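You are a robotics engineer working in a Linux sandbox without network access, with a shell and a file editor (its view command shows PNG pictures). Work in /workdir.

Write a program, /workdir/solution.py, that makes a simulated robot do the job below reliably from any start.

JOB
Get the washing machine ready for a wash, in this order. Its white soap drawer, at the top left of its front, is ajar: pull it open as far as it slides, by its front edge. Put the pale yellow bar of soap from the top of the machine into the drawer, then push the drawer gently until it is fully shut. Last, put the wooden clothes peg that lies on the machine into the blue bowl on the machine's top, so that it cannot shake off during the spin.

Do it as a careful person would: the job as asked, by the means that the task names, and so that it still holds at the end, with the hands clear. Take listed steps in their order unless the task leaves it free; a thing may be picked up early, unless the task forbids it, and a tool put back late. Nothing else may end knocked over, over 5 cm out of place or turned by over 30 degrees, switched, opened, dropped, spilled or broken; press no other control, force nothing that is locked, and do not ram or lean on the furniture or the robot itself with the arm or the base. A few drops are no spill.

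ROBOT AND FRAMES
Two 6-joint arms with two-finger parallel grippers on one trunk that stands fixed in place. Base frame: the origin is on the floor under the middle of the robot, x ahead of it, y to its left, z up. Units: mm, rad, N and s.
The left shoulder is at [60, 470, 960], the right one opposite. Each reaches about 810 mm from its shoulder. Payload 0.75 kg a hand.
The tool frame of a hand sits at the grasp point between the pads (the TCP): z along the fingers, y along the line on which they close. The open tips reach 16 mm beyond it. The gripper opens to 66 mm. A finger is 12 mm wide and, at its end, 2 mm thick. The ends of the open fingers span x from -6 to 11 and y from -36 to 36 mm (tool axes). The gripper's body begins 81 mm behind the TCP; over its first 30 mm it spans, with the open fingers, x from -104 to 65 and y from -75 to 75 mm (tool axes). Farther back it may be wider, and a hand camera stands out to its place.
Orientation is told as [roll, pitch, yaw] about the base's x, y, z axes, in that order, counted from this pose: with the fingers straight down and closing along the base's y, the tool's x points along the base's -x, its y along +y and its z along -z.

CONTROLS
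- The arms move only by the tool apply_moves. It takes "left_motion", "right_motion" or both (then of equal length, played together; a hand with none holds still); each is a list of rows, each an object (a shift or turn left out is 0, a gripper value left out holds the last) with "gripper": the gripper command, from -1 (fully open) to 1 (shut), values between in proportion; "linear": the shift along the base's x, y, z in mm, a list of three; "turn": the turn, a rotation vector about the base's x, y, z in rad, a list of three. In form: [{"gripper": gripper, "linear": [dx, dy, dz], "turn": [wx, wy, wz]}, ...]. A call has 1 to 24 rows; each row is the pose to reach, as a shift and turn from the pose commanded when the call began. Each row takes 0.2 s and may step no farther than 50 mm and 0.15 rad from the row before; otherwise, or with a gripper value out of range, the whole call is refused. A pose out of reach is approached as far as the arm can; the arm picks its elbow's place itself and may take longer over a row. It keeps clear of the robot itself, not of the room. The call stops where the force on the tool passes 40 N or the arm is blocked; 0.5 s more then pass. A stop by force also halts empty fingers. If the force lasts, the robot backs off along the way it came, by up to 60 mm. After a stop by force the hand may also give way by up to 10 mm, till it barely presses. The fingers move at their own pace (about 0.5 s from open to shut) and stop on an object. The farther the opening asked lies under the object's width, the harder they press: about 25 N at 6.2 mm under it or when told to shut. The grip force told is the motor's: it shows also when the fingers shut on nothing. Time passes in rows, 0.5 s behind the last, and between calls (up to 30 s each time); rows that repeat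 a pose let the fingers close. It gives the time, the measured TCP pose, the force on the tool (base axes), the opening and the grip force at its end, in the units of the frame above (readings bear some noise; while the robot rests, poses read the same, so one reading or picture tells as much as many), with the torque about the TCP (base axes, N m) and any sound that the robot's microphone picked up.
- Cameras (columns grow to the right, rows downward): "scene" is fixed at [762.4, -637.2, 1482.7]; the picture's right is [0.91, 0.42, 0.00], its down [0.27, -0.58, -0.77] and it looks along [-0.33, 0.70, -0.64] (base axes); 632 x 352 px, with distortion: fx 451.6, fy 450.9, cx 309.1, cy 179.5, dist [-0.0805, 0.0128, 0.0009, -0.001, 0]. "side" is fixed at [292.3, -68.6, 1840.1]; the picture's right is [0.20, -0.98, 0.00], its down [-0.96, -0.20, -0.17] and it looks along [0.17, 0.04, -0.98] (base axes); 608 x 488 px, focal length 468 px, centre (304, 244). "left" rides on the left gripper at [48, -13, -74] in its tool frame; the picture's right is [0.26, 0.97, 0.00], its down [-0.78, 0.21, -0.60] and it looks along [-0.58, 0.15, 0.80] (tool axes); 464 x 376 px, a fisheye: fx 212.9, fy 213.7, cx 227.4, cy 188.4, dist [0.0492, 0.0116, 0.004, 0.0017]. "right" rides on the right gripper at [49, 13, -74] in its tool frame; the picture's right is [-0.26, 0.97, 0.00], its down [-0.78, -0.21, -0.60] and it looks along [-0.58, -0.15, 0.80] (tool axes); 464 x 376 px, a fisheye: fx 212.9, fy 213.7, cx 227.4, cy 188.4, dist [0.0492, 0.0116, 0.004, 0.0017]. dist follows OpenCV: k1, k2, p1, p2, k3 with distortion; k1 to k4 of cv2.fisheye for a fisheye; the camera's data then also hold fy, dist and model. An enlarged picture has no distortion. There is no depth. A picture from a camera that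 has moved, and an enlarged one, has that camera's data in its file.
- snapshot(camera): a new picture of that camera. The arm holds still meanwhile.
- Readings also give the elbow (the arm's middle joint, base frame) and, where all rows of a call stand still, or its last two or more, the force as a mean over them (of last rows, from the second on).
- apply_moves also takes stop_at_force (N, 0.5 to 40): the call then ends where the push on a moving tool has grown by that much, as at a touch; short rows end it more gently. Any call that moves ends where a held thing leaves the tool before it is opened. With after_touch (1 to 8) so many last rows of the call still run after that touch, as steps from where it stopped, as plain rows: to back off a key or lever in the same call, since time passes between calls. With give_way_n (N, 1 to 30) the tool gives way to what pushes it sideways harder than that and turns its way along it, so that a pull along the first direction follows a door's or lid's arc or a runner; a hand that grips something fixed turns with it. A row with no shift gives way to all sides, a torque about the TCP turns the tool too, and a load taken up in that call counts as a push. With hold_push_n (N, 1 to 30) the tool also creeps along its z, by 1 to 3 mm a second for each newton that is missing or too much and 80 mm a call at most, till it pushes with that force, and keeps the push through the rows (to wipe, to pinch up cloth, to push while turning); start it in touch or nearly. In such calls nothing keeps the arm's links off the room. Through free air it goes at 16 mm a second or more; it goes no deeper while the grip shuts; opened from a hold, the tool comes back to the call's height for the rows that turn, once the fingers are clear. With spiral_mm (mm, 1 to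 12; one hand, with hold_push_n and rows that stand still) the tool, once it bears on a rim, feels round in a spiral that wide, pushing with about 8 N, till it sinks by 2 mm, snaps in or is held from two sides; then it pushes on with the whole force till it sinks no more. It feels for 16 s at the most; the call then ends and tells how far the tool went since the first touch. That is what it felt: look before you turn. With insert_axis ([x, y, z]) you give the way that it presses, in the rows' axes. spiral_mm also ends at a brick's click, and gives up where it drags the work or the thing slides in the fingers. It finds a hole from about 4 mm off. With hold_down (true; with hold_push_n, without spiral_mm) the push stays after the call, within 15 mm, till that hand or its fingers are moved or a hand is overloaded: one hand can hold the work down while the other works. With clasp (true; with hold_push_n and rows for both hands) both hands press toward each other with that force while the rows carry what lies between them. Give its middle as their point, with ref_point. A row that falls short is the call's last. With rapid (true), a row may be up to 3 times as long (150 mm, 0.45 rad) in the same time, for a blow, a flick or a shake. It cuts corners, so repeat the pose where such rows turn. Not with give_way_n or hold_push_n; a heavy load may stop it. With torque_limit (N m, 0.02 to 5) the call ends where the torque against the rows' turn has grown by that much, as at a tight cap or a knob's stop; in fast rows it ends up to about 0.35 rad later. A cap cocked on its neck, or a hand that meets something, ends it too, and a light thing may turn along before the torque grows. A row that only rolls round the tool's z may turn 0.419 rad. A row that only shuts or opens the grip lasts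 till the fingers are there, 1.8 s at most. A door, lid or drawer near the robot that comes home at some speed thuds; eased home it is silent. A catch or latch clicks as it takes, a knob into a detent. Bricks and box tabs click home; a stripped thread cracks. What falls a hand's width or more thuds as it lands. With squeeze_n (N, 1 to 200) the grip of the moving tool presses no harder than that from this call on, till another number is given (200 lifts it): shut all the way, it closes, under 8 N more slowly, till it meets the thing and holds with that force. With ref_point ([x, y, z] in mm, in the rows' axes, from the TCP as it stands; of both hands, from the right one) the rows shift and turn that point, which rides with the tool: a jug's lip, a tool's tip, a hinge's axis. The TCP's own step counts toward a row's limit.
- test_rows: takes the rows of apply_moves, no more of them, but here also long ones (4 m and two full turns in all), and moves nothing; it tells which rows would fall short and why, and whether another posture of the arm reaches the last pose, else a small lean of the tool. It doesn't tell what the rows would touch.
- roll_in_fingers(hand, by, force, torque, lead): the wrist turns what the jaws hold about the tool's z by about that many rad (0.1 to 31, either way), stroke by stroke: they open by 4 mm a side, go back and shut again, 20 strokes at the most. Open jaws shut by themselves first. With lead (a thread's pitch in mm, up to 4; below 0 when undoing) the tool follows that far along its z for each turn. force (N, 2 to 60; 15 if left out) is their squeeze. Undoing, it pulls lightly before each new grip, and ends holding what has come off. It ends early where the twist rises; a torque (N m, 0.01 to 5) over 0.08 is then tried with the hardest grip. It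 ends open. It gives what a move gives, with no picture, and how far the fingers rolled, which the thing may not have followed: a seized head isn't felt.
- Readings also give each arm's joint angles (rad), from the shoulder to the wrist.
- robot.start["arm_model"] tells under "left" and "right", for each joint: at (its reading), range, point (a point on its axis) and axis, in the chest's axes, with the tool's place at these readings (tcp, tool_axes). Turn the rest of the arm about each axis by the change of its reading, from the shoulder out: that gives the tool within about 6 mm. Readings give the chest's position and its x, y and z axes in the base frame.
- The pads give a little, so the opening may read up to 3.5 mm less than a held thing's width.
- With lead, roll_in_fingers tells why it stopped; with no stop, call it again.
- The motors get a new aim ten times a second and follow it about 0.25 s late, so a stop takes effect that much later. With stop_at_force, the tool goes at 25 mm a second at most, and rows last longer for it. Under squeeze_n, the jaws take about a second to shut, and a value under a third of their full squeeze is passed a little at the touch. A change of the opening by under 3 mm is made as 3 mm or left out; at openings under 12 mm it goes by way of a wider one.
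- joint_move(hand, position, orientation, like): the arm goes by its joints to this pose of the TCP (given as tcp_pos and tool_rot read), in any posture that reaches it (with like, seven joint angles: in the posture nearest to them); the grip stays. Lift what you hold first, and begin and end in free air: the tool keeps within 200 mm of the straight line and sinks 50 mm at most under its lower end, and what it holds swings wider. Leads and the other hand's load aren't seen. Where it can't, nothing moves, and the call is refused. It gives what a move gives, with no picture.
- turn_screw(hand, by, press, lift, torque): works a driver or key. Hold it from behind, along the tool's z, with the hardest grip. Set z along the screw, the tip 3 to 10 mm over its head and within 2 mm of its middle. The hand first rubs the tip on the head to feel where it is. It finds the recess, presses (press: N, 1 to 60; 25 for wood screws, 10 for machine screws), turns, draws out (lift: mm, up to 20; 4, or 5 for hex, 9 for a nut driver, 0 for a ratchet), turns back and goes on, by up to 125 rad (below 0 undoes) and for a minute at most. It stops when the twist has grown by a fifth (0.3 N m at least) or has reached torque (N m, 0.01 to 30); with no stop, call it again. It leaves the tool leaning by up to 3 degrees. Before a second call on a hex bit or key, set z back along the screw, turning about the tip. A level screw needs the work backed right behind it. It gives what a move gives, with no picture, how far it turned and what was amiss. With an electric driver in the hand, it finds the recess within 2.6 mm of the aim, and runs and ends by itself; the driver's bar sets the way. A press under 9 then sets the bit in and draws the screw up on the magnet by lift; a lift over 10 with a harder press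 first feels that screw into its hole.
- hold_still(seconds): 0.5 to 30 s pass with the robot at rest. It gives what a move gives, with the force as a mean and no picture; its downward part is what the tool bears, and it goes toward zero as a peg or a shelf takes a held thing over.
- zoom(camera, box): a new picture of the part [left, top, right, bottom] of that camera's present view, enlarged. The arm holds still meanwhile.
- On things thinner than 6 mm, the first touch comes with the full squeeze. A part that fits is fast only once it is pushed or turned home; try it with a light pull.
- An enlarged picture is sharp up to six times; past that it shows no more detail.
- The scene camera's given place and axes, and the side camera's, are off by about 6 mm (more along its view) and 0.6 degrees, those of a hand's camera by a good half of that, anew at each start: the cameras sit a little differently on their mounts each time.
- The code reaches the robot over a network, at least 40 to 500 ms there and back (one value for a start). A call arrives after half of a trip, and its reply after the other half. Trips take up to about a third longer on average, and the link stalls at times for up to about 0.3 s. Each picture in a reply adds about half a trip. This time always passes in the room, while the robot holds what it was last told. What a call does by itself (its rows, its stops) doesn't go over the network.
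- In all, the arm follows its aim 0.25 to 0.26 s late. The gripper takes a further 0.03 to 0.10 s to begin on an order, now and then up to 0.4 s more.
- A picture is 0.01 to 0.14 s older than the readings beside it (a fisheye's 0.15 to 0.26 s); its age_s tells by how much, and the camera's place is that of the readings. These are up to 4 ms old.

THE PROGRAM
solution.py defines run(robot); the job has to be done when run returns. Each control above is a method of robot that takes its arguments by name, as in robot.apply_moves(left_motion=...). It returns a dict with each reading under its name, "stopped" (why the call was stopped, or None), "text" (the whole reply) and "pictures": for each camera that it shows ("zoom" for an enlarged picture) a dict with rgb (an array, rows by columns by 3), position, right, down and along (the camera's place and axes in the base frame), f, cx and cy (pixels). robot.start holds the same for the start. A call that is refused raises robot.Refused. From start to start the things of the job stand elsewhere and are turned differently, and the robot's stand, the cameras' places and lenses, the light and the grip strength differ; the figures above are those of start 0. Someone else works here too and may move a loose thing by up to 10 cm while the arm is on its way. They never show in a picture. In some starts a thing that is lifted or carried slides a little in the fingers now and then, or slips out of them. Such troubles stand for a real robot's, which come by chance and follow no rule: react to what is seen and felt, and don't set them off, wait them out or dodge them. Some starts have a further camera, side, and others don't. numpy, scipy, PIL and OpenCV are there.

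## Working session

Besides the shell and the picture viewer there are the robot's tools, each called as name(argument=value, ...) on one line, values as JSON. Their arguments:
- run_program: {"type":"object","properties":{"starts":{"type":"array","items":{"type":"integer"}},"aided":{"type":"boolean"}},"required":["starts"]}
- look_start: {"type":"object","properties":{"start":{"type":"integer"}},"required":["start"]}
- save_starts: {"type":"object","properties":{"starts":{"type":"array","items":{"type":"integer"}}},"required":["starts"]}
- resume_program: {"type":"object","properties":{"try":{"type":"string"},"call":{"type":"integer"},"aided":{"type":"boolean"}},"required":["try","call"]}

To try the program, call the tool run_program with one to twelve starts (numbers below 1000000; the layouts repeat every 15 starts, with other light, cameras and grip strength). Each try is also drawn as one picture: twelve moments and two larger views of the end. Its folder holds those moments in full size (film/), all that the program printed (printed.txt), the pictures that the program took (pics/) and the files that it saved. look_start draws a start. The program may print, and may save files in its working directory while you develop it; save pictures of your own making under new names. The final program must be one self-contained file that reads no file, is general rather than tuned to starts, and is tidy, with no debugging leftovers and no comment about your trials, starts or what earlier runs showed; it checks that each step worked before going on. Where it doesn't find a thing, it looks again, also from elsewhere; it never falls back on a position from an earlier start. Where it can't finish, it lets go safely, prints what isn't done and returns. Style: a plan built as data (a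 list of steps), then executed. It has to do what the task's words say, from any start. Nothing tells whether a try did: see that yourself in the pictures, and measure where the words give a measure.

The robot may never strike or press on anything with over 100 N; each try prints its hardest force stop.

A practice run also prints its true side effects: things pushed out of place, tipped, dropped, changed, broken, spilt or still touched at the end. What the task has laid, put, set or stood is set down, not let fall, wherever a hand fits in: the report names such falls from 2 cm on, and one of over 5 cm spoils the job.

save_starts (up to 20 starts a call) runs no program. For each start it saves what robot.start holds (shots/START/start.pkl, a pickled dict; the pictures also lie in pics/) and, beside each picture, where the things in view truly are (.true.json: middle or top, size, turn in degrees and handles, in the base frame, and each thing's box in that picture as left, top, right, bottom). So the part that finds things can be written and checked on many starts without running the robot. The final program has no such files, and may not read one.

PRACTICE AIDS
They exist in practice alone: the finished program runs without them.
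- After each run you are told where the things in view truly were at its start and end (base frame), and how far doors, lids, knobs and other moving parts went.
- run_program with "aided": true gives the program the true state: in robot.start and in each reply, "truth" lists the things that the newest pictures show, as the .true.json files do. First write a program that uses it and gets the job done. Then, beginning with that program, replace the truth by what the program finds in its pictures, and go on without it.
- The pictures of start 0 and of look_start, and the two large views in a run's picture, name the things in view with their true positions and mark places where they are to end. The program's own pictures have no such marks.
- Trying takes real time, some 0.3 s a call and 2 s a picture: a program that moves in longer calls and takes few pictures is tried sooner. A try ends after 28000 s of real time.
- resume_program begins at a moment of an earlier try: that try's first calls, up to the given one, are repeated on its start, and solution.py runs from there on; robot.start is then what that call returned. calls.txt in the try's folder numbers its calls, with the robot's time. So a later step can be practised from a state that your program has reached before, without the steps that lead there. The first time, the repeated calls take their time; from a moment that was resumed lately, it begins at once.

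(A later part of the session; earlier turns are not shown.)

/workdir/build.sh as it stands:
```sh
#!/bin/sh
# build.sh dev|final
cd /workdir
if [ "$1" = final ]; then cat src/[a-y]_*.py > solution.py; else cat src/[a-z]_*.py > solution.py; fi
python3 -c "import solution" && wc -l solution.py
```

```bash
cd /workdir; cat src/h_job.py src/z_dev.py
```

```text
# ---------------------------------------------------------------- the job

PERCHES = ((300, 350, 1150), (330, 250, 1120), (250, 440, 1200))
LOOKOUTS = ((380, 180, 1070), (430, 40, 1060))
INWARD = np.array([1.0, 0, 0])


class Job(Worker):
    """The steps of the job. Each one checks its result and raises Trouble if it has to be tried again."""

    def __init__(self, robot):
        super().__init__(robot)
        self.hard_to_see = []  # things that the hand's camera missed where the other cameras showed them

    def survey(self):
        world = self.world
        for place in PERCHES:
            for self.hand in HANDS:
                self.glide(inverse(world.machine) @ perch(self.hand, *place), FREE)
            self.hand = None
            views = world.locate_machine({camera: self.picture(camera) for camera in self.cameras})
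            if views:
                world.spot_iron(views)
                for name in SIZES:
                    world.spot(views, name, sizes=SIZES[name][:1])
                return
        raise Trouble("the machine is not to be seen")

    # The drawer.

    def gauge_drawer(self, *likely):
        """Measure how far the drawer is open with the hand's camera, from a second place if need be."""
        for step in (None, (-20, 0, 30), (45, 0, 0)):
            if step:
                self.glide(shift(*step) @ self.tool, CARRY)
            view, fit = self.look(self.hand, 6, likely)
            if shows_drawer(fit):
                return view
        raise Trouble("the drawer is not to be seen")

    def creep(self, poses, goal, way, patience=np.inf):
        """Press on by these poses until, near the goal, a catch clicks or the tool stalls; tells whether it clicked."""
        arm, stalls, stops = self.arms[self.hand], 0, 0
        arm.clicked = False
        for target in poses:
            before = self.tool[:3, 3]
            stopped = bool(self.glide(target, CREEP, touching=True))
            stops += stopped
            stalls = stalls + 1 if (self.tool[:3, 3] - before) @ way < 1.2 else 0
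            if stops > 1 or ((arm.clicked or stopped or stalls >= patience) and self.miss(goal) @ way < 12):
                break
        self.glide(shift(*2 * way) @ self.tool, NEAR, touching=True)
        return arm.clicked

    def slide(self, target):
        """Move the drawer along with the tool."""
        if all(self.glide(target, NEAR, touching=True) for _ in range(3)):
            raise Trouble("the drawer does not slide")

    def open_drawer(self):
        world = self.world
        hand, poses = plan_pull(world)
        self.use(hand)
        self.set_fingers(WIDEST)
        self.travel(poses[0])
        view = self.gauge_drawer(TRAVEL / 5, TRAVEL * 0.6, TRAVEL)
        if world.drawer > TRAVEL - 3:
            return
        world.spot([view], "soap", sizes=[SOAP])
        hand, (_, above, inside, upright, end) = plan_pull(world)
        self.use(hand)
        self.set_fingers(44)
        self.travel(above)
        self.look(hand)
        self.descend(inside)
        self.glide(upright, NEAR / 2, touching=True)
        self.set_fingers(0)
        if not 12 < self.arms[hand].opening < 32:
            raise Trouble("the fingers missed the drawer's front")
        self.slide(shift(x=15) @ end)
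        self.creep(shift(x=np.arange(11, -44, -4)) @ end, end, -INWARD, patience=2)
        world.drawer = min(PANEL.low[0] + 9 - self.tool[0, 3], TRAVEL)
        self.set_fingers(44)
        self.rise(45)
        self.set_fingers(WIDEST)
        self.travel(shift(x=70, z=55) @ self.tool)
        self.gauge_drawer()
        if world.drawer < TRAVEL - 5:
            raise Trouble("the drawer is not fully open")
        world.drawer = TRAVEL

    def press_home(self, home):
        """Push the drawer the last of its way; tells whether its catch clicked.

        The wrist gives that push, as friction in the stretched arm takes up much of the force allowed.
        """
        wrist = shift(*carry(home, (0, 0, -HAND))[0])
        swings = wrist @ spin("y", -np.arange(0, 0.3, 0.025)) @ inverse(wrist)
        return self.creep(np.concatenate([shift(x=np.array([-11, -7, -3])), swings]) @ home, home, INWARD)

    def shut_drawer(self):
        world = self.world
        world.things.pop("soap", None)
        hand, poses = plan_push(world)
        self.use(hand)
        self.set_fingers(WIDEST)
        self.travel(shift(z=30) @ poses[0])
        self.look(hand, 4)
        hand, (above, before, nearly, home) = plan_push(world)
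        self.use(hand)
        self.set_fingers(0)
        self.travel(above)
        self.descend(before)
        self.slide(nearly)
        clicked = self.press_home(home) or self.press_home(home)
        world.drawer = max(home[0, 3] - self.tool[0, 3], 0)
        self.glide(shift(x=-25, z=20) @ self.tool, NEAR)
        self.glide(shift(x=-25, z=115) @ home, CARRY)
        self.set_fingers(WIDEST)
        _, fit = self.look(hand, 6)
        if not (world.drawer < 6 if clicked else shows_drawer(fit) and world.drawer < 2.5):
            raise Trouble("the drawer is not fully shut")
        world.drawer = 0

    # The loose things.

    def supports(self, name):
        """Where a thing may lie, with its goal last."""
        world = self.world
        if name == "soap":
            x, y = (PANEL.high[0] - world.drawer, 0), (TRAY.low[1], TRAY.high[1])
            return ON_TOP, Support(TRAY.high[2], x, y, 0.1), Support(TRAY_FLOOR, x, y, 0.15)
        if name == "peg" and "bowl" in world.things:
            return ON_TOP, Support(TOP + 10, *(world.things["bowl"].frame[:2, 3, None] + (-45, 45)), 0.15)
        return ON_TOP,

    def find(self, name):
        """Look for a thing with all cameras, and from further places until it is seen."""
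        lookouts = [(hand, place) for place in (PERCHES[0], *LOOKOUTS) for hand in HANDS]
        for hand, place in [(None, None)] + [pair for pair in lookouts if pair[1] != PERCHES[0] or pair[0] == self.hand]:
            if hand and self.held and hand != self.hand:
                continue
            if hand:
                self.use(hand)
                self.travel(inverse(self.world.machine) @ perch(hand, *place))
            views = [view for view, fit in map(self.look, self.cameras) if fit]
            if self.world.spot(views, name, self.supports(name)):
                return
        raise Trouble(f"the {name} is not to be seen")

    def watch(self, name, view=None):
        """Look at a thing from close by; tells whether it still lies as it did."""
        world, known = self.world, self.world.things[name]
        x, y = known.frame[:2, 3, None] + (-130, 130)
        nearby = [support._replace(x=np.clip(support.x, *x), y=np.clip(support.y, *y)) for support in self.supports(name)]
        if world.spot([view or self.look(self.hand)[0]], name, nearby, [known.size]):
            seen = world.things[name]
            if (seen.frame @ inverse(known.frame))[0, 0] < 0:
                world.things[name] = seen._replace(frame=seen.frame @ spin("z", np.pi))
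            return lie_alike(known, seen)
        if any(lie_alike(known, thing) for thing in self.hard_to_see):
            return True
        self.find(name)
        if lie_alike(known, world.things[name]):
            self.hard_to_see.append(known)
        return False

    def viewpoint(self, tool, back, height):
        """The pose so far back from a grip, raised till the hand's camera is at least so high over the fingertips' goal."""
        behind = tool @ shift(z=-back)
        lacking = carry(tool, TIP)[0, 2] + height - (behind @ self.world.mount[self.hand])[2, 3]
        return self.over(behind, max(lacking, 0))

    def pick(self, transfer):
        """Take the thing as planned; tells whether it did, which it does not if the thing lies otherwise."""
        world, name = self.world, transfer.name
        hand, turn, grip = transfer.best_pick()
        self.use(hand)
        self.set_fingers(WIDEST)
        self.travel(self.viewpoint(world.things[name].frame @ turn @ grip, 70, 105))
        if not self.watch(name):
            return False
        self.set_fingers(HANDLING[name].opening)
        self.glide(self.viewpoint(world.things[name].frame @ turn @ grip, 34, 75), NEAR)
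        if not self.watch(name):
            return False
        thing = world.things[name]
        tool = thing.frame @ turn @ grip
        if name == "soap":
            self.descend(tool, tool[:3, 2])
        else:
            self.descend(tool, slack=12, press=4)
        self.set_fingers(0)
        if not self.holds(thing):
            raise Trouble(f"the fingers missed the {name}")
        short = (tool - self.tool)[:3, 3] @ (thing.frame @ turn)[:3, 0]
        self.held = thing._replace(frame=inverse(grip) @ shift(x=short))
        self.glide(self.over(self.tool, 30), NEAR * 1.5)
        self.look(hand)
        return True

    def put_down(self, transfer):
        """Set the held thing down at its goal or, for a better grip, on the top; tells whether at its goal."""
        world, name = self.world, transfer.name
        for _ in range(4):
            rest, final = transfer.best_rest(self.hand, inverse(self.held.frame))
            in_tray, in_bowl = final and name == "soap", final and name == "peg"
            rim = TRAY.high[2] if in_tray else TOP + BOWL_HEIGHT * in_bowl
            height = max(rim + 21 - carry(rest, vertices(self.held))[:, 2].min(), 30)
            tool = rest @ inverse(self.held.frame)
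            hover = shift(z=height) @ tool if in_tray else self.over(tool, height)
            # The soap is not carried over the floor.
            self.travel(hover, [shift(x=-rest[0, 3], z=40) @ hover] if in_tray and self.tool[0, 3] > 0 else [])
            view, _ = self.look(self.hand, 3)
            if not in_bowl or self.watch("bowl", view):
                break
        else:
            raise Trouble("the bowl does not stay in its place")
        way = (tool - hover)[:3, 3]
        rest, final = transfer.best_rest(self.hand, inverse(self.held.frame), near=rest)
        slack = np.clip(TOP + BOWL_HEIGHT + 4 - rest[2, 3], 8, 24) if in_bowl else 12
        self.descend(rest @ inverse(self.held.frame), unit(way), slack, 3)
        world.things[name], self.held = self.held._replace(frame=rest), None
        self.set_fingers(min(world.things[name].size[1] + 16, HANDLING[name].release))
        self.glide(shift(*-way) @ self.tool, NEAR * 1.5)
        self.set_fingers(WIDEST)
        return final

    def at_goal(self, name):
        x, y, z = self.world.things[name].frame[:3, 3]
        if name == "soap":
            return z < TRAY.high[2] - 30
        return length(self.world.things["bowl"].frame[:2, 3] - (x, y)) < 50

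    def bring(self, name):
        """Bring the soap into the drawer or the peg into the bowl."""
        world = self.world
        for needed in ("bowl", name):
            if needed not in world.things:
                self.find(needed)
        relay_cost = RELAY_COST
        for _ in range(8):
            if not self.held and self.at_goal(name):
                return
            transfer = Transfer(world, name, relay_cost)
            if self.held or self.pick(transfer):
                final = self.put_down(transfer)
                view, _ = self.look(self.hand)
                for shown in ("bowl", name) if final and name == "peg" else (name,):
                    self.watch(shown, view)
                relay_cost += 0.8
        raise Trouble(f"the {name} did not get to its place")

    # Clearing up.

    def back_off(self):
        """Let go of the drawer, if that is held, and take the hand up and clear."""
        if self.hand and self.tool[2, 3] < TOP + 65:
            if not self.held:
                self.glide(self.tool, NEAR, touching=True)
                self.set_fingers(min(self.arms[self.hand].opening + 16, WIDEST))
            self.rise(TOP + 80 - self.tool[2, 3])

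    def recover(self, name=None):
        self.back_off()
        if name and not self.held:
            self.set_fingers(WIDEST)
            self.find(name)

    def finish(self):
        """Set down on the top what is still held, and park."""
        self.back_off()
        if self.held:
            transfer = Transfer(self.world, self.held.name, -np.inf)
            self.put_down(transfer)
        self.use(None)


Step = namedtuple("Step", "text action things tries")
PLAN = [
    Step("find the machine and the things on it", Job.survey, (), 2),
    Step("pull the soap drawer fully open", Job.open_drawer, (), 4),
    Step("put the soap into the drawer", Job.bring, ("soap",), 7),
    Step("push the drawer shut", Job.shut_drawer, (), 4),
    Step("put the peg into the bowl", Job.bring, ("peg",), 7),
]


def carry_out(job, step):
    for attempt in range(step.tries):
        try:
            if attempt:
                job.recover(*step.things)
            step.action(job, *step.things)
            return True
        except Exception as trouble:  # a refused call or a failed computation is met in the same way
            print(f"{step.text}: {trouble}")
    return False


def run(robot):
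    job = Job(robot)
    left_to_do = list(PLAN)
    while left_to_do and carry_out(job, left_to_do[0]):
        print("done:", left_to_do.pop(0).text)
    for step in left_to_do:
        print("NOT done:", step.text)
    if not carry_out(job, Step("let go and park the hands", Job.finish, (), 3)):
        print("NOT done: let go and park the hands")


# ================================================================ development only
import pickle, time, sys
np.set_printoptions(suppress=True, precision=1, linewidth=220)
NAMES = {'soap': 'home-made soap bar', 'peg': 'clothes peg', 'bowl': 'bowl'}
class Spy:
    def __init__(s, robot):
        s.r, s.Refused, s.start = robot, robot.Refused, robot.start
        if NO_SIDE: s.start['pictures'].pop('side', None)
        s.th = {t['name']: t for t in robot.start.get('truth', [])}; s.n = 0; s.t = 0; s.log = []; s.out = open('dev.txt', 'w'); s.last = {}
        d = s.th.get('washing machine soap drawer'); s.M = None
        if d:
            R = spin('z', np.arctan2(-d['axis'][1], -d['axis'][0])); h = np.array(d['handles'][0], float); h[2] = 0
            s.M = shift(*h) @ R @ shift(64 + d['now'] - 40, 107.5, 0)
    def say(s, *a): print(f'[{s.n} t{s.t:.0f}]', *a, file=s.out, flush=True)
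    def got(s, r):
        s.n += 1; s.t = r.get('t', s.t)
        for t in r.get('truth', []): s.th[t['name']] = t
        return r
    def apply_moves(s, **k):
        r = s.got(s.r.apply_moves(**k)); s.last = r
        extra = [l for l in r['text'].split('\n') if 'sound' in l.lower() or 'heard' in l.lower()]
        if r['stopped'] or extra: s.say('STOP' if r['stopped'] else '', r['stopped'], extra, {k: v for k, v in r.items() if 'hear' in k or 'sound' in k})
        return r
    def snapshot(s, **k): return s.got(s.r.snapshot(**k))
    def true(s, n):
        t = s.th.get(NAMES[n])
        return None if t is None or s.M is None else inverse(s.M) @ shift(*t['centre']) @ spin('z', np.radians(t['yaw']))
def _yaw(T): return np.degrees(np.arctan2(T[1, 0], T[0, 0]))
def _ang(G):
    y, l, r = Rotation.from_matrix((G @ inverse(DOWN))[:3, :3]).as_euler('ZYX'); return f'y{y:.2f} l{-l:.2f} r{r:.2f}'
def _wrap(cls, name, after):
    f = getattr(cls, name)
    def g(self, *a, **k):
        out = f(self, *a, **k); after(self, out, *a, **k); return out
    setattr(cls, name, g)
def _terr(t):
    T = SPY.true(t.name)
    return '' if T is None else f'err {t.frame[:3, 3] - T[:3, 3]} {(_yaw(t.frame) - _yaw(T) + 90) % 180 - 90:.0f} tilt {SPY.th[NAMES[t.name]].get("tilt")}'
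def _look(j, out, c, *a, **k):
    v, f = out; w = j.world; E = inverse(SPY.M) @ w.machine if SPY.M is not None else np.eye(4)
    SPY.say('look', c, f'{f.found.sum()}/{len(f.found)} sl {f.found[f.slides].sum()}/{f.slides.sum()} ch {f.change[:3]} {np.degrees(f.change[3:6])}' if f else 'NOFIT',
            f'd {w.drawer:.1f}/{SPY.th.get("washing machine soap drawer", {}).get("now")}')
    if j.held and c == j.hand:
        SPY.say('   held', _ang(inverse(j.held.frame)), carry(inverse(j.held.frame), TIP)[0], _terr(j.held._replace(frame=j.tool @ j.held.frame)))
def _picture(j, p, c):
    import copy as cp
    w = cp.copy(j.world); st = {k: cp.deepcopy(v) for k, v in w.__dict__.items() if k not in ('arms', 'finger_pictures', 'things')}
    SPY.log.append(dict(n=SPY.n, camera=c, picture=p, world=st, things={k: tuple(v) for k, v in w.things.items()}, held=j.held and tuple(j.held), hand=j.hand,
                        arms={h: (a.joints, a.opening) for h, a in j.arms.items()}, truth=dict(SPY.th), M=SPY.M))
def _spot(w, ok, views, name, *a, **k):
    SPY.say('spot', name, len(views), (w.things[name].frame[:3, 3], w.things[name].size, _terr(w.things[name])) if ok else 'NOT FOUND')
def _glide(j, out, target, speed, touching=False):
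    SPY.say('  glide', j.hand[0], target[:3, 3], 'miss', j.miss(target), 'T' if touching else '', 'F', np.array(SPY.last.get(j.hand + '_force')))
def _travel(j, out, target, via=()): SPY.say('travel', j.hand, target[:3, 3], _ang(target), 'miss', j.miss(target), f'span {j.world.joints_for(j.hand, target)[1]:.0f}')
_wrap(Worker, 'look', _look); _wrap(Worker, 'picture', _picture); _wrap(World, 'spot', _spot); _wrap(Worker, 'glide', _glide); _wrap(Worker, 'travel', _travel)
_wrap(Arm, 'grip', lambda a, out, o: SPY.say('grip', o, '->', a.opening))
_wrap(World, 'locate_machine', lambda w, out, p: SPY.say('locate', len(out), w.state[:3], f'{np.degrees(w.state[3]):.1f}', None if SPY.M is None else SPY.M[:2, 3], f'd {w.drawer:.1f}'))
_wrap(Transfer, 'best_pick', lambda t, out: SPY.say('PICK', t.name, out[0], f'cost {t.cost:.1f} turn {_yaw(out[1]):.0f}', _ang(out[2]), carry(out[2], TIP)[0]))
_wrap(Transfer, 'best_rest', lambda t, out, h, g, **k: SPY.say('REST', out[1], out[0][:3, 3], f'tilt {np.degrees(np.arccos(out[0][2, 2])):.0f}', _ang(out[0] @ g)))
_run, _print = run, print
def print(*a, **k):
    _print(*a, **k)
    if 'file' not in k: SPY.say('###', *a)
    e = sys.exc_info()[1]
    if e is not None and not isinstance(e, Trouble) and 'file' not in k:
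        import traceback; _print('UNEXPECTED', traceback.format_exc()[-600:])
def run(robot):
    global SPY
    SPY = Spy(robot)
    try: _run(SPY)
    finally: pickle.dump(SPY.log, open('log.pkl', 'wb'))


INJECT = None
NO_SIDE = True
if INJECT:
    _tr = Worker.travel; _done = []
    def _travel_drop(j, target, via=()):
        hit = j.held and not _done and ((INJECT == 'tray' and len(via)) or (INJECT == 'peg' and j.held.name == 'peg' and length((target @ j.held.frame)[:2, 3] - j.world.things['bowl'].frame[:2, 3]) < 110))
        if not hit: return _tr(j, target, via)
        _done.append(1); rng = np.random.default_rng(int(abs(j.arms['left'].joints).sum() * 1e6))
        share = rng.uniform(0.15, 1)
        if INJECT == 'tray':
            spot = shift(*share * (target - via[0])[:3, 3]) @ via[0]; _tr(j, spot, via)
        else: _tr(j, shift(rng.uniform(-75, 40), rng.uniform(-20, 85), 5) @ target)
        SPY.say('INJECT', share, (j.tool @ j.held.frame)[:3, 3])
        j.arms[j.hand].grip(66); name, j.held = j.held.name, None; j.arms[j.hand].grip(0)
        SPY.say('   landed', SPY.true(name)[:3, 3], SPY.th[NAMES[name]])
        raise Trouble('injected drop')
    Worker.travel = _travel_drop
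```

```bash
cd /workdir; sed -i 's/^NO_SIDE = True/NO_SIDE = False/' src/z_dev.py; ./build.sh dev; cat dv
```

```text
1653 solution.py
#!/bin/sh
# dv RUN FROM TO [egrep -v pattern]
awk -v a=$2 -v b=$3 '{n=substr($1,2)+0; if(n>=a&&n<=b)print}' $(ls runs/$1/dev.txt 2>/dev/null || ls runs/$1*/dev.txt) | grep -Ev "${4:-^XXX}" | sed 's/  */ /g; s/\[ /[/g; s/ \]/]/g; s/ t[0-9]*\]/]/; s/(array(//; s/(70.0, 50.0, 35.0)/S/; s/(72.0, 12.0, 10.0)//; s/(140.0, 140.0, 53.0)//; s/stopped in row//' | cut -c1-150
```

run_program(starts=[72,75,76,77,78,79,83,85,88,89], aided=true)

```text
start 72: the program ran to its end; ended at 311 s after 152 calls; force stops 1, the hardest at 40 N; side effects: clothes peg was let fall 2 cm into its place; picture: runs/029_start72/film.png
truly, at the start (base frame, mm): washing machine soap drawer middle [461.0, 44.0, 770.0], slid to 40.0 (shut 0.0, open 200.0); home-made soap bar middle [618.0, 173.0, 867.0], turned 5.0 degrees; clothes peg middle [522.0, -11.0, 855.0], turned -6.0 degrees; bowl middle [692.0, -72.0, 877.0], turned -77.0 degrees; washing machine program dial middle [552.0, -120.0, 776.0], turned to -0.0 degrees (shut 0.0, open 315.0)
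truly, at the end (base frame, mm): washing machine soap drawer middle [489.0, 73.0, 770.0], slid to -0.0 (shut 0.0, open 200.0); home-made soap bar middle [475.0, 129.0, 758.0], turned 136.0 degrees; clothes peg middle [692.0, -78.0, 865.0], turned 36.0 degrees; bowl middle [692.0, -72.0, 877.0], turned -77.0 degrees
truly, parts that move: washing machine soap drawer slides from 0 (shut) to 200 (open) mm: 40 at the start, -0 to 200 on the way, -0 at the end; washing machine program dial turns from 0 (shut) to 315 (open) degrees: -0 at the start, -0 to -0 on the way, -0 at the end; washing machine power button slides from 0 (shut) to 2 (open) mm: -0 at the start, -0 to -0 on the way, -0 at the end; washing machine door turns from 0 (shut) to 130 (open) degrees: 0 at the start, 0 to 0 on the way, 0 at the end; iron heat dial turns from 0 (shut) to 270 (open) degrees: 0 at the start, 0 to 0 on the way, 0 at the end; washing machine start button slides from 0 (shut) to 2 (open) mm: -0 at the start, -0 to -0 on the way, -0 at the end
done: find the machine and the things on it
done: pull the soap drawer fully open
put the soap into the drawer: the soap slipped out of the fingers
put the soap into the drawer: the soap slipped out of the fingers
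put the soap into the drawer: the soap slipped out of the fingers
done: put the soap into the drawer
done: push the drawer shut
done: put the peg into the bowl

start 75: the program ran to its end; ended at 276 s after 141 calls; force stops 0; side effects: none; picture: runs/029_start75/film.png
truly, at the start (base frame, mm): washing machine soap drawer middle [557.0, 56.0, 770.0], slid to 40.0 (shut 0.0, open 200.0); home-made soap bar middle [643.0, 101.0, 867.0], turned -54.0 degrees; clothes peg middle [569.0, -83.0, 855.0], turned 77.0 degrees; bowl middle [694.0, -84.0, 877.0], turned -35.0 degrees; washing machine program dial middle [506.0, -125.0, 776.0], turned to -0.0 degrees (shut 0.0, open 315.0)
truly, at the end (base frame, mm): washing machine soap drawer middle [597.0, 56.0, 770.0], slid to -0.0 (shut 0.0, open 200.0); home-made soap bar middle [610.0, 97.0, 758.0], turned 91.0 degrees; clothes peg middle [698.0, -83.0, 865.0], turned 30.0 degrees; bowl middle [694.0, -84.0, 877.0], turned -35.0 degrees
truly, parts that move: washing machine soap drawer slides from 0 (shut) to 200 (open) mm: 40 at the start, -0 to 200 on the way, -0 at the end; washing machine program dial turns from 0 (shut) to 315 (open) degrees: -0 at the start, -0 to -0 on the way, -0 at the end; iron heat dial turns from 0 (shut) to 270 (open) degrees: 0 at the start, 0 to 0 on the way, 0 at the end; washing machine door turns from 0 (shut) to 130 (open) degrees: 0 at the start, 0 to 0 on the way, 0 at the end; washing machine power button slides from 0 (shut) to 2 (open) mm: -0 at the start, -0 to -0 on the way, -0 at the end; washing machine start button slides from 0 (shut) to 2 (open) mm: -0 at the start, -0 to -0 on the way, -0 at the end
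done: find the machine and the things on it
done: pull the soap drawer fully open
done: put the soap into the drawer
done: push the drawer shut
done: put the peg into the bowl

start 76: the program ran to its end; ended at 281 s after 122 calls; force stops 1, the hardest at 40 N; side effects: none; picture: runs/029_start76/film.png
truly, at the start (base frame, mm): washing machine soap drawer middle [461.0, 44.0, 770.0], slid to 40.0 (shut 0.0, open 200.0); home-made soap bar middle [580.0, 98.0, 867.0], turned -37.0 degrees; clothes peg middle [586.0, 176.0, 855.0], turned 124.0 degrees; bowl middle [649.0, -17.0, 877.0], turned 53.0 degrees; washing machine program dial middle [552.0, -120.0, 776.0], turned to -0.0 degrees (shut 0.0, open 315.0)
truly, at the end (base frame, mm): washing machine soap drawer middle [489.0, 73.0, 770.0], slid to -0.0 (shut 0.0, open 200.0); home-made soap bar middle [483.0, 121.0, 758.0], turned -45.0 degrees; clothes peg middle [654.0, -17.0, 865.0], turned -138.0 degrees; bowl middle [647.0, -21.0, 877.0], turned 56.0 degrees
truly, parts that move: washing machine soap drawer slides from 0 (shut) to 200 (open) mm: 40 at the start, -0 to 200 on the way, -0 at the end; washing machine program dial turns from 0 (shut) to 315 (open) degrees: -0 at the start, -0 to -0 on the way, -0 at the end; washing machine power button slides from 0 (shut) to 2 (open) mm: -0 at the start, -0 to -0 on the way, -0 at the end; iron heat dial turns from 0 (shut) to 270 (open) degrees: 0 at the start, 0 to 0 on the way, 0 at the end; washing machine door turns from 0 (shut) to 130 (open) degrees: 0 at the start, 0 to 0 on the way, 0 at the end; washing machine start button slides from 0 (shut) to 2 (open) mm: -0 at the start, -0 to -0 on the way, -0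 at the end
done: find the machine and the things on it
done: pull the soap drawer fully open
done: put the soap into the drawer
done: push the drawer shut
done: put the peg into the bowl

start 77: the program ran to its end; ended at 221 s after 126 calls; force stops 0; side effects: none; picture: runs/029_start77/film.png
truly, at the start (base frame, mm): washing machine soap drawer middle [507.0, 106.0, 770.0], slid to 40.0 (shut 0.0, open 200.0); home-made soap bar middle [597.0, 79.0, 867.0], turned 131.0 degrees; clothes peg middle [597.0, -86.0, 855.0], turned 28.0 degrees; bowl middle [578.0, -241.0, 877.0], turned -16.0 degrees; washing machine program dial middle [456.0, -75.0, 776.0], turned to -0.0 degrees (shut 0.0, open 315.0); washing machine power button middle [464.0, -230.0, 760.0], slid to -0.0 (shut 0.0, open 2.0); washing machine start button middle [464.0, -335.0, 760.0], slid to -0.0 (shut 0.0, open 2.0)
truly, at the end (base frame, mm): washing machine soap drawer middle [547.0, 106.0, 770.0], slid to -0.0 (shut 0.0, open 200.0); home-made soap bar middle [559.0, 149.0, 758.0], turned 90.0 degrees; clothes peg middle [573.0, -242.0, 865.0], turned 24.0 degrees; bowl middle [578.0, -241.0, 877.0], turned -16.0 degrees; clay cup middle [581.0, -539.0, 915.0], turned 43.0 degrees; washing machine start button middle [464.0, -335.0, 760.0], slid to -0.0 (shut 0.0, open 2.0)
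truly, parts that move: washing machine soap drawer slides from 0 (shut) to 200 (open) mm: 40 at the start, 0 to 200 on the way, -0 at the end; washing machine program dial turns from 0 (shut) to 315 (open) degrees: -0 at the start, -0 to -0 on the way, -0 at the end; washing machine power button slides from 0 (shut) to 2 (open) mm: -0 at the start, -0 to -0 on the way, -0 at the end; washing machine start button slides from 0 (shut) to 2 (open) mm: -0 at the start, -0 to -0 on the way, -0 at the end; washing machine door turns from 0 (shut) to 130 (open) degrees: 0 at the start, 0 to 0 on the way, 0 at the end; iron heat dial turns from 0 (shut) to 270 (open) degrees: 0 at the start, 0 to 0 on the way, 0 at the end; kettle switch turns from 0 (shut) to 14 (open) degrees: 0 at the start, 0 to 0 on the way, 0 at the end; kettle lid turns from 0 (shut) to 82 (open) degrees: -0 at the start, -0 to -0 on the way, -0 at the end
done: find the machine and the things on it
done: pull the soap drawer fully open
put the soap into the drawer: the soap slipped out of the fingers
put the soap into the drawer: the soap slipped out of the fingers
done: put the soap into the drawer
done: push the drawer shut
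done: put the peg into the bowl

start 78: the program ran to its end; ended at 236 s after 114 calls; force stops 0; side effects: none; picture: runs/029_start78/film.png
truly, at the start (base frame, mm): washing machine soap drawer middle [507.0, 56.0, 770.0], slid to 40.0 (shut 0.0, open 200.0); home-made soap bar middle [579.0, 87.0, 867.0], turned 23.0 degrees; clothes peg middle [508.0, -80.0, 855.0], turned -6.0 degrees; bowl middle [617.0, -312.0, 877.0], turned -174.0 degrees; washing machine program dial middle [456.0, -125.0, 776.0], turned to -0.0 degrees (shut 0.0, open 315.0)
truly, at the end (base frame, mm): washing machine soap drawer middle [547.0, 56.0, 770.0], slid to 0.0 (shut 0.0, open 200.0); home-made soap bar middle [558.0, 98.0, 758.0], turned -90.0 degrees; clothes peg middle [621.0, -312.0, 865.0], turned 16.0 degrees; bowl middle [618.0, -312.0, 877.0], turned -174.0 degrees; washing machine start button middle [464.0, -385.0, 760.0], slid to -0.0 (shut 0.0, open 2.0); washing machine power button middle [464.0, -280.0, 760.0], slid to -0.0 (shut 0.0, open 2.0); clay cup middle [581.0, -589.0, 915.0], turned 43.0 degrees
truly, parts that move: washing machine soap drawer slides from 0 (shut) to 200 (open) mm: 40 at the start, 0 to 200 on the way, 0 at the end; washing machine program dial turns from 0 (shut) to 315 (open) degrees: -0 at the start, -0 to -0 on the way, -0 at the end; washing machine start button slides from 0 (shut) to 2 (open) mm: -0 at the start, -0 to -0 on the way, -0 at the end; washing machine power button slides from 0 (shut) to 2 (open) mm: -0 at the start, -0 to -0 on the way, -0 at the end; iron heat dial turns from 0 (shut) to 270 (open) degrees: 0 at the start, 0 to 0 on the way, 0 at the end; washing machine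 door turns from 0 (shut) to 130 (open) degrees: 0 at the start, 0 to 0 on the way, 0 at the end; kettle switch turns from 0 (shut) to 14 (open) degrees: 0 at the start, 0 to 0 on the way, 0 at the end; kettle lid turns from 0 (shut) to 82 (open) degrees: -0 at the start, -0 to -0 on the way, -0 at the end
done: find the machine and the things on it
done: pull the soap drawer fully open
done: put the soap into the drawer
done: push the drawer shut
done: put the peg into the bowl

start 79: the program ran to its end; ended at 267 s after 133 calls; force stops 0; side effects: none; picture: runs/029_start79/film.png
truly, at the start (base frame, mm): washing machine soap drawer middle [507.0, 156.0, 770.0], slid to 40.0 (shut 0.0, open 200.0); home-made soap bar middle [645.0, 119.0, 867.0], turned -41.0 degrees; clothes peg middle [521.0, 85.0, 855.0], turned 140.0 degrees; bowl middle [587.0, -114.0, 877.0], turned -146.0 degrees; washing machine program dial middle [456.0, -25.0, 776.0], turned to -0.0 degrees (shut 0.0, open 315.0); washing machine power button middle [464.0, -180.0, 760.0], slid to -0.0 (shut 0.0, open 2.0)
truly, at the end (base frame, mm): washing machine soap drawer middle [547.0, 156.0, 770.0], slid to 0.0 (shut 0.0, open 200.0); home-made soap bar middle [563.0, 197.0, 758.0], turned 91.0 degrees; clothes peg middle [585.0, -116.0, 865.0], turned -145.0 degrees; bowl middle [590.0, -112.0, 877.0], turned -146.0 degrees; clay cup middle [581.0, -490.0, 915.0], turned 43.0 degrees; washing machine start button middle [464.0, -285.0, 760.0], slid to -0.0 (shut 0.0, open 2.0)
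truly, parts that move: washing machine soap drawer slides from 0 (shut) to 200 (open) mm: 40 at the start, 0 to 200 on the way, 0 at the end; washing machine program dial turns from 0 (shut) to 315 (open) degrees: -0 at the start, -0 to -0 on the way, -0 at the end; washing machine power button slides from 0 (shut) to 2 (open) mm: -0 at the start, -0 to -0 on the way, -0 at the end; washing machine start button slides from 0 (shut) to 2 (open) mm: -0 at the start, -0 to -0 on the way, -0 at the end; washing machine door turns from 0 (shut) to 130 (open) degrees: 0 at the start, 0 to 0 on the way, 0 at the end; iron heat dial turns from 0 (shut) to 270 (open) degrees: 0 at the start, 0 to 0 on the way, 0 at the end
done: find the machine and the things on it
done: pull the soap drawer fully open
done: put the soap into the drawer
done: push the drawer shut
done: put the peg into the bowl

start 83: the program ran to its end; ended at 212 s after 97 calls; force stops 0; side effects: none; picture: runs/029_start83/film.png
truly, at the start (base frame, mm): washing machine soap drawer middle [507.0, 56.0, 770.0], slid to 40.0 (shut 0.0, open 200.0); home-made soap bar middle [498.0, 20.0, 867.0], turned -148.0 degrees; clothes peg middle [518.0, -147.0, 855.0], turned 179.0 degrees; bowl middle [715.0, -141.0, 877.0], turned 43.0 degrees; washing machine program dial middle [456.0, -125.0, 776.0], turned to -0.0 degrees (shut 0.0, open 315.0)
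truly, at the end (base frame, mm): washing machine soap drawer middle [547.0, 56.0, 770.0], slid to 0.0 (shut 0.0, open 200.0); home-made soap bar middle [580.0, 100.0, 758.0], turned -90.0 degrees; clothes peg middle [722.0, -140.0, 865.0], turned -163.0 degrees; bowl middle [716.0, -141.0, 877.0], turned 43.0 degrees; washing machine start button middle [464.0, -385.0, 760.0], slid to -0.0 (shut 0.0, open 2.0)
truly, parts that move: washing machine soap drawer slides from 0 (shut) to 200 (open) mm: 40 at the start, -0 to 200 on the way, 0 at the end; washing machine program dial turns from 0 (shut) to 315 (open) degrees: -0 at the start, -0 to -0 on the way, -0 at the end; washing machine start button slides from 0 (shut) to 2 (open) mm: -0 at the start, -0 to -0 on the way, -0 at the end; washing machine power button slides from 0 (shut) to 2 (open) mm: -0 at the start, -0 to -0 on the way, -0 at the end; washing machine door turns from 0 (shut) to 130 (open) degrees: 0 at the start, 0 to 0 on the way, 0 at the end; iron heat dial turns from 0 (shut) to 270 (open) degrees: 0 at the start, 0 to 0 on the way, 0 at the end
done: find the machine and the things on it
done: pull the soap drawer fully open
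done: put the soap into the drawer
done: push the drawer shut
done: put the peg into the bowl

start 85: the program ran to its end; ended at 271 s after 116 calls; force stops 0; side effects: none; picture: runs/029_start85/film.png
truly, at the start (base frame, mm): washing machine soap drawer middle [507.0, 56.0, 770.0], slid to 40.0 (shut 0.0, open 200.0); home-made soap bar middle [591.0, -102.0, 867.0], turned 23.0 degrees; clothes peg middle [477.0, -119.0, 855.0], turned 96.0 degrees; bowl middle [586.0, -340.0, 877.0], turned -158.0 degrees; washing machine program dial middle [456.0, -125.0, 776.0], turned to -0.0 degrees (shut 0.0, open 315.0)
truly, at the end (base frame, mm): washing machine soap drawer middle [547.0, 56.0, 770.0], slid to 0.0 (shut 0.0, open 200.0); home-made soap bar middle [578.0, 98.0, 758.0], turned 90.0 degrees; clothes peg middle [578.0, -343.0, 865.0], turned 13.0 degrees; bowl middle [586.0, -340.0, 877.0], turned -159.0 degrees; washing machine start button middle [464.0, -385.0, 760.0], slid to -0.0 (shut 0.0, open 2.0); washing machine power button middle [464.0, -280.0, 760.0], slid to -0.0 (shut 0.0, open 2.0)
truly, parts that move: washing machine soap drawer slides from 0 (shut) to 200 (open) mm: 40 at the start, -0 to 200 on the way, 0 at the end; washing machine program dial turns from 0 (shut) to 315 (open) degrees: -0 at the start, -0 to -0 on the way, -0 at the end; washing machine start button slides from 0 (shut) to 2 (open) mm: -0 at the start, -0 to -0 on the way, -0 at the end; washing machine power button slides from 0 (shut) to 2 (open) mm: -0 at the start, -0 to -0 on the way, -0 at the end; iron heat dial turns from 0 (shut) to 270 (open) degrees: 0 at the start, 0 to 0 on the way, 0 at the end; washing machine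 door turns from 0 (shut) to 130 (open) degrees: 0 at the start, 0 to 0 on the way, 0 at the end; kettle switch turns from 0 (shut) to 14 (open) degrees: 0 at the start, 0 to 0 on the way, 0 at the end
done: find the machine and the things on it
done: pull the soap drawer fully open
done: put the soap into the drawer
done: push the drawer shut
done: put the peg into the bowl

start 88: the program ran to its end; ended at 226 s after 114 calls; force stops 0; side effects: none; picture: runs/029_start88/film.png
truly, at the start (base frame, mm): washing machine soap drawer middle [507.0, 106.0, 770.0], slid to 40.0 (shut 0.0, open 200.0); home-made soap bar middle [540.0, -18.0, 867.0], turned 51.0 degrees; clothes peg middle [558.0, -162.0, 855.0], turned 57.0 degrees; bowl middle [723.0, -240.0, 877.0], turned -176.0 degrees; washing machine program dial middle [456.0, -75.0, 776.0], turned to -0.0 degrees (shut 0.0, open 315.0); washing machine power button middle [464.0, -230.0, 760.0], slid to -0.0 (shut 0.0, open 2.0)
truly, at the end (base frame, mm): washing machine soap drawer middle [547.0, 106.0, 770.0], slid to 0.0 (shut 0.0, open 200.0); home-made soap bar middle [560.0, 146.0, 758.0], turned 91.0 degrees; clothes peg middle [710.0, -242.0, 865.0], turned 19.0 degrees; bowl middle [716.0, -240.0, 877.0], turned -176.0 degrees; clay cup middle [581.0, -540.0, 915.0], turned 43.0 degrees; washing machine start button middle [464.0, -335.0, 760.0], slid to -0.0 (shut 0.0, open 2.0)
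truly, parts that move: washing machine soap drawer slides from 0 (shut) to 200 (open) mm: 40 at the start, 0 to 200 on the way, 0 at the end; washing machine program dial turns from 0 (shut) to 315 (open) degrees: -0 at the start, -0 to -0 on the way, -0 at the end; washing machine power button slides from 0 (shut) to 2 (open) mm: -0 at the start, -0 to -0 on the way, -0 at the end; washing machine start button slides from 0 (shut) to 2 (open) mm: -0 at the start, -0 to -0 on the way, -0 at the end; washing machine door turns from 0 (shut) to 130 (open) degrees: 0 at the start, 0 to 0 on the way, 0 at the end; iron heat dial turns from 0 (shut) to 270 (open) degrees: 0 at the start, 0 to 0 on the way, 0 at the end; kettle switch turns from 0 (shut) to 14 (open) degrees: 0 at the start, 0 to 0 on the way, 0 at the end; kettle lid turns from 0 (shut) to 82 (open) degrees: -0 at the start, -0 to -0 on the way, -0 at the end
done: find the machine and the things on it
done: pull the soap drawer fully open
put the soap into the drawer: the soap slipped out of the fingers
done: put the soap into the drawer
done: push the drawer shut
done: put the peg into the bowl

start 89: the program ran to its end; ended at 224 s after 100 calls; force stops 1, the hardest at 40 N; side effects: none; picture: runs/029_start89/film.png
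truly, at the start (base frame, mm): washing machine soap drawer middle [461.0, 115.0, 770.0], slid to 40.0 (shut 0.0, open 200.0); home-made soap bar middle [544.0, 276.0, 867.0], turned -143.0 degrees; clothes peg middle [518.0, 132.0, 855.0], turned -150.0 degrees; bowl middle [670.0, 62.0, 877.0], turned -146.0 degrees; washing machine program dial middle [552.0, -49.0, 776.0], turned to -0.0 degrees (shut 0.0, open 315.0); iron heat dial middle [760.0, 301.0, 929.0], turned to 0.0 degrees (shut 0.0, open 270.0)
truly, at the end (base frame, mm): washing machine soap drawer middle [489.0, 143.0, 770.0], slid to -0.0 (shut 0.0, open 200.0); home-made soap bar middle [479.0, 197.0, 758.0], turned 136.0 degrees; clothes peg middle [677.0, 57.0, 865.0], turned 144.0 degrees; bowl middle [670.0, 61.0, 877.0], turned -146.0 degrees
truly, parts that move: washing machine soap drawer slides from 0 (shut) to 200 (open) mm: 40 at the start, -0 to 200 on the way, -0 at the end; washing machine program dial turns from 0 (shut) to 315 (open) degrees: -0 at the start, -0 to -0 on the way, -0 at the end; iron heat dial turns from 0 (shut) to 270 (open) degrees: 0 at the start, 0 to 0 on the way, 0 at the end; washing machine power button slides from 0 (shut) to 2 (open) mm: -0 at the start, -0 to -0 on the way, -0 at the end; washing machine door turns from 0 (shut) to 130 (open) degrees: 0 at the start, 0 to 0 on the way, 0 at the end; washing machine start button slides from 0 (shut) to 2 (open) mm: -0 at the start, -0 to -0 on the way, -0 at the end
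done: find the machine and the things on it
done: pull the soap drawer fully open
done: put the soap into the drawer
done: push the drawer shut
done: put the peg into the bowl
```

```bash
cd /workdir; grep -n "###\|PICK\|REST\|held\|grip\|STOP" runs/029_start72/dev.txt | cut -c1-170 | sed 's/  */ /g' | head -90
```

```text
7:[6 t8] ### done: find the machine and the things on it
11:[9 t23] grip 44 -> 43.9
19:[19 t46] grip 0 -> 22.7
28:[29 t66] grip 44 -> 43.7
30:[31 t69] grip 66.0 -> 65.7
33:[33 t72] ### done: pull the soap drawer fully open
34:[33 t72] PICK soap left cost 2.7 turn 180 y0.00 l0.60 r0.00 [ 0. 0. -5.7]
39:[36 t85] PICK soap left cost 1.6 turn 0 y0.00 l-0.30 r0.00 [-9. 0. -7.1]
43:[39 t97] PICK soap left cost 1.5 turn 0 y0.00 l-0.30 r0.00 [-9. 0. -7.1]
52:[46 t111] grip 0 -> 49.5
53:[47 t113] STOP stopped in row 5 (left hand): the held thing left the tool; the commanded pose is now the measured one [] {}
54:[47 t113] ### put the soap into the drawer: the soap slipped out of the fingers
56:[49 t116] grip 16.0 -> 16.0
58:[51 t120] grip 66.0 -> 65.5
64:[55 t120] PICK soap left cost 1.5 turn 0 y0.00 l-0.30 r0.00 [-9. 0. -7.1]
73:[62 t138] grip 0 -> 49.5
74:[63 t140] STOP stopped in row 5 (left hand): the held thing left the tool; the commanded pose is now the measured one [] {}
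75:[63 t140] ### put the soap into the drawer: the soap slipped out of the fingers
77:[65 t143] grip 16.0 -> 16.0
79:[67 t147] grip 66.0 -> 66.1
85:[71 t147] PICK soap left cost 1.5 turn 0 y0.00 l-0.30 r0.00 [-9. 0. -7.1]
94:[78 t163] grip 0 -> 49.5
97:[80 t165] held y0.01 l-0.28 r0.04 [-8. 0.7 -8. ] err [-6.3 -2.1 2.5] 0 tilt 0
98:[80 t165] REST True [-92. -68.3 761.6] tilt 11 y-1.56 l-0.08 r0.03
99:[82 t176] STOP stopped in row 14 (left hand): the held thing left the tool; the commanded pose is now the measured one [] {}
100:[82 t176] ### put the soap into the drawer: the soap slipped out of the fingers
102:[84 t179] grip 16.0 -> 16.0
104:[86 t182] grip 66.0 -> 66.1
110:[90 t182] PICK soap left cost 0.5 turn 180 y0.00 l-0.00 r0.00 [ 0. 0. -8.5]
119:[97 t199] grip 0 -> 49.5
122:[99 t201] held y0.01 l0.01 r0.00 [-2.4 0.1 -9.8] err [-3.8 -2.4 0.1] -1 tilt 0
123:[99 t201] REST True [-92. -68.3 756.1] tilt 0 y-1.56 l0.01 r0.00
126:[101 t207] held y0.00 l0.01 r0.00 [ -2.6 0.2 -10.2] err [-3.2 -5.2 0.6] -1 tilt 1
127:[101 t207] REST True [-92. -68.3 756.1] tilt 0 y-1.57 l0.01 r0.00
133:[107 t219] grip 66.0 -> 66.1
137:[109 t221] ### done: put the soap into the drawer
141:[113 t233] grip 0 -> 0.0
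155:[127 t260] STOP stopped in row 3 (right hand): the force on the tool passed its limit at 40 N (the readings are from after the stop); the commanded pose is now the me
159:[130 t266] grip 66.0 -> 65.9
161:[131 t266] ### done: push the drawer shut
162:[131 t266] PICK peg right cost 14.4 turn -157 y0.00 l0.60 r0.00 [13. 0. -2.2]
166:[134 t277] grip 46 -> 45.7
173:[140 t287] grip 0 -> 11.2
176:[142 t289] held y0.00 l0.60 r0.00 [14.6 0. -2.2] err [-5.3 2.4 -3.3] -1 tilt 0
177:[142 t289] REST True [ 99.4 -353.2 896.3] tilt 24 y-0.23 l1.02 r-0.00
180:[144 t293] held y0.00 l0.60 r0.00 [14.6 0. -2.2] err [-6.4 2. -2.2] 0 tilt 23
182:[144 t293] REST True [ 99.1 -352.3 896.3] tilt 24 y-0.23 l1.02 r0.00
186:[148 t301] grip 22 -> 22.1
188:[150 t304] grip 66.0 -> 66.1
192:[151 t304] ### done: put the peg into the bowl
```

```bash
cd /workdir; grep -n "###\|PICK\|REST\|held\|grip\|STOP" runs/029_start77/dev.txt | cut -c1-170 | sed 's/  */ /g' | head -60
```

```text
7:[6 t8] ### done: find the machine and the things on it
11:[9 t20] grip 44 -> 43.9
17:[15 t31] grip 0 -> 23.0
26:[24 t47] grip 44 -> 44.3
28:[26 t50] grip 66.0 -> 65.9
31:[28 t52] ### done: pull the soap drawer fully open
32:[28 t52] PICK soap left cost 2.9 turn 180 y0.00 l0.60 r0.00 [ 0. 0. -5.7]
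41:[35 t66] grip 0 -> 49.3
44:[37 t67] held y-0.01 l0.59 r0.01 [-0. -0.2 -7.6] err [-4.9 2.4 -3.4] -0 tilt 1
45:[37 t67] REST False [ 70. -75. 867.5] tilt 0 y-0.40 l0.59 r0.01
46:[38 t71] STOP stopped in row 11 (left hand): the held thing left the tool; the commanded pose is now the measured one [] {}
47:[38 t71] ### put the soap into the drawer: the soap slipped out of the fingers
49:[40 t74] grip 16.0 -> 15.8
51:[42 t77] grip 66.0 -> 65.5
57:[46 t77] PICK soap left cost 2.7 turn 180 y0.00 l0.45 r0.00 [ 9. 0. -6.4]
66:[53 t92] grip 0 -> 49.3
69:[55 t93] held y-0.00 l0.46 r0.02 [12.1 0.2 -5.5] err [-2.8 2.2 -1.7] 0 tilt 1
70:[55 t93] REST True [-110. -68.3 764.1] tilt 17 y-1.57 l0.16 r0.02
71:[56 t97] STOP stopped in row 13 (left hand): the held thing left the tool; the commanded pose is now the measured one [] {}
72:[56 t97] ### put the soap into the drawer: the soap slipped out of the fingers
74:[58 t100] grip 16.0 -> 15.8
76:[60 t103] grip 66.0 -> 65.5
82:[64 t103] PICK soap left cost 1.0 turn 180 y0.00 l0.15 r0.00 [ 0. 0. -7.8]
91:[71 t117] grip 0 -> 49.3
94:[73 t119] held y-0.00 l0.14 r0.00 [ 0.1 0.1 -6.9] err [-3.3 0.9 -4.5] 0 tilt 0
95:[73 t119] REST True [-110. -68.3 761.6] tilt 11 y-1.57 l-0.06 r0.00
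98:[75 t124] held y-0.00 l0.15 r0.00 [ 0.2 0.2 -7.6] err [-2.5 -0. -3.1] -0 tilt 12
99:[75 t124] REST True [-110. -68.3 761.6] tilt 11 y-1.57 l-0.05 r0.00
105:[81 t134] grip 66.0 -> 65.9
109:[83 t137] ### done: put the soap into the drawer
112:[86 t144] grip 0 -> 0.0
128:[102 t174] grip 66.0 -> 65.5
130:[103 t174] ### done: push the drawer shut
131:[103 t174] PICK peg right cost 1.3 turn -11 y0.00 l0.60 r0.00 [-13. 0. -2.2]
136:[107 t189] grip 46 -> 46.1
143:[113 t198] grip 0 -> 11.2
146:[115 t200] held y0.00 l0.60 r0.00 [-10. 0. -2.2] err [-0.9 -4.1 0. ] -0 tilt 0
147:[115 t200] REST True [ 105.8 -458.2 870.7] tilt 14 y0.41 l0.36 r0.00
150:[117 t204] held y0.00 l0.60 r0.00 [-10. 0. -2.2] err [-3.1 -3.7 -3.4] -0 tilt 14
152:[117 t204] REST True [ 105.4 -462.5 870.7] tilt 14 y0.41 l0.36 r0.00
157:[122 t212] grip 22 -> 22.3
159:[124 t216] grip 66.0 -> 65.9
163:[125 t216] ### done: put the peg into the bowl
```

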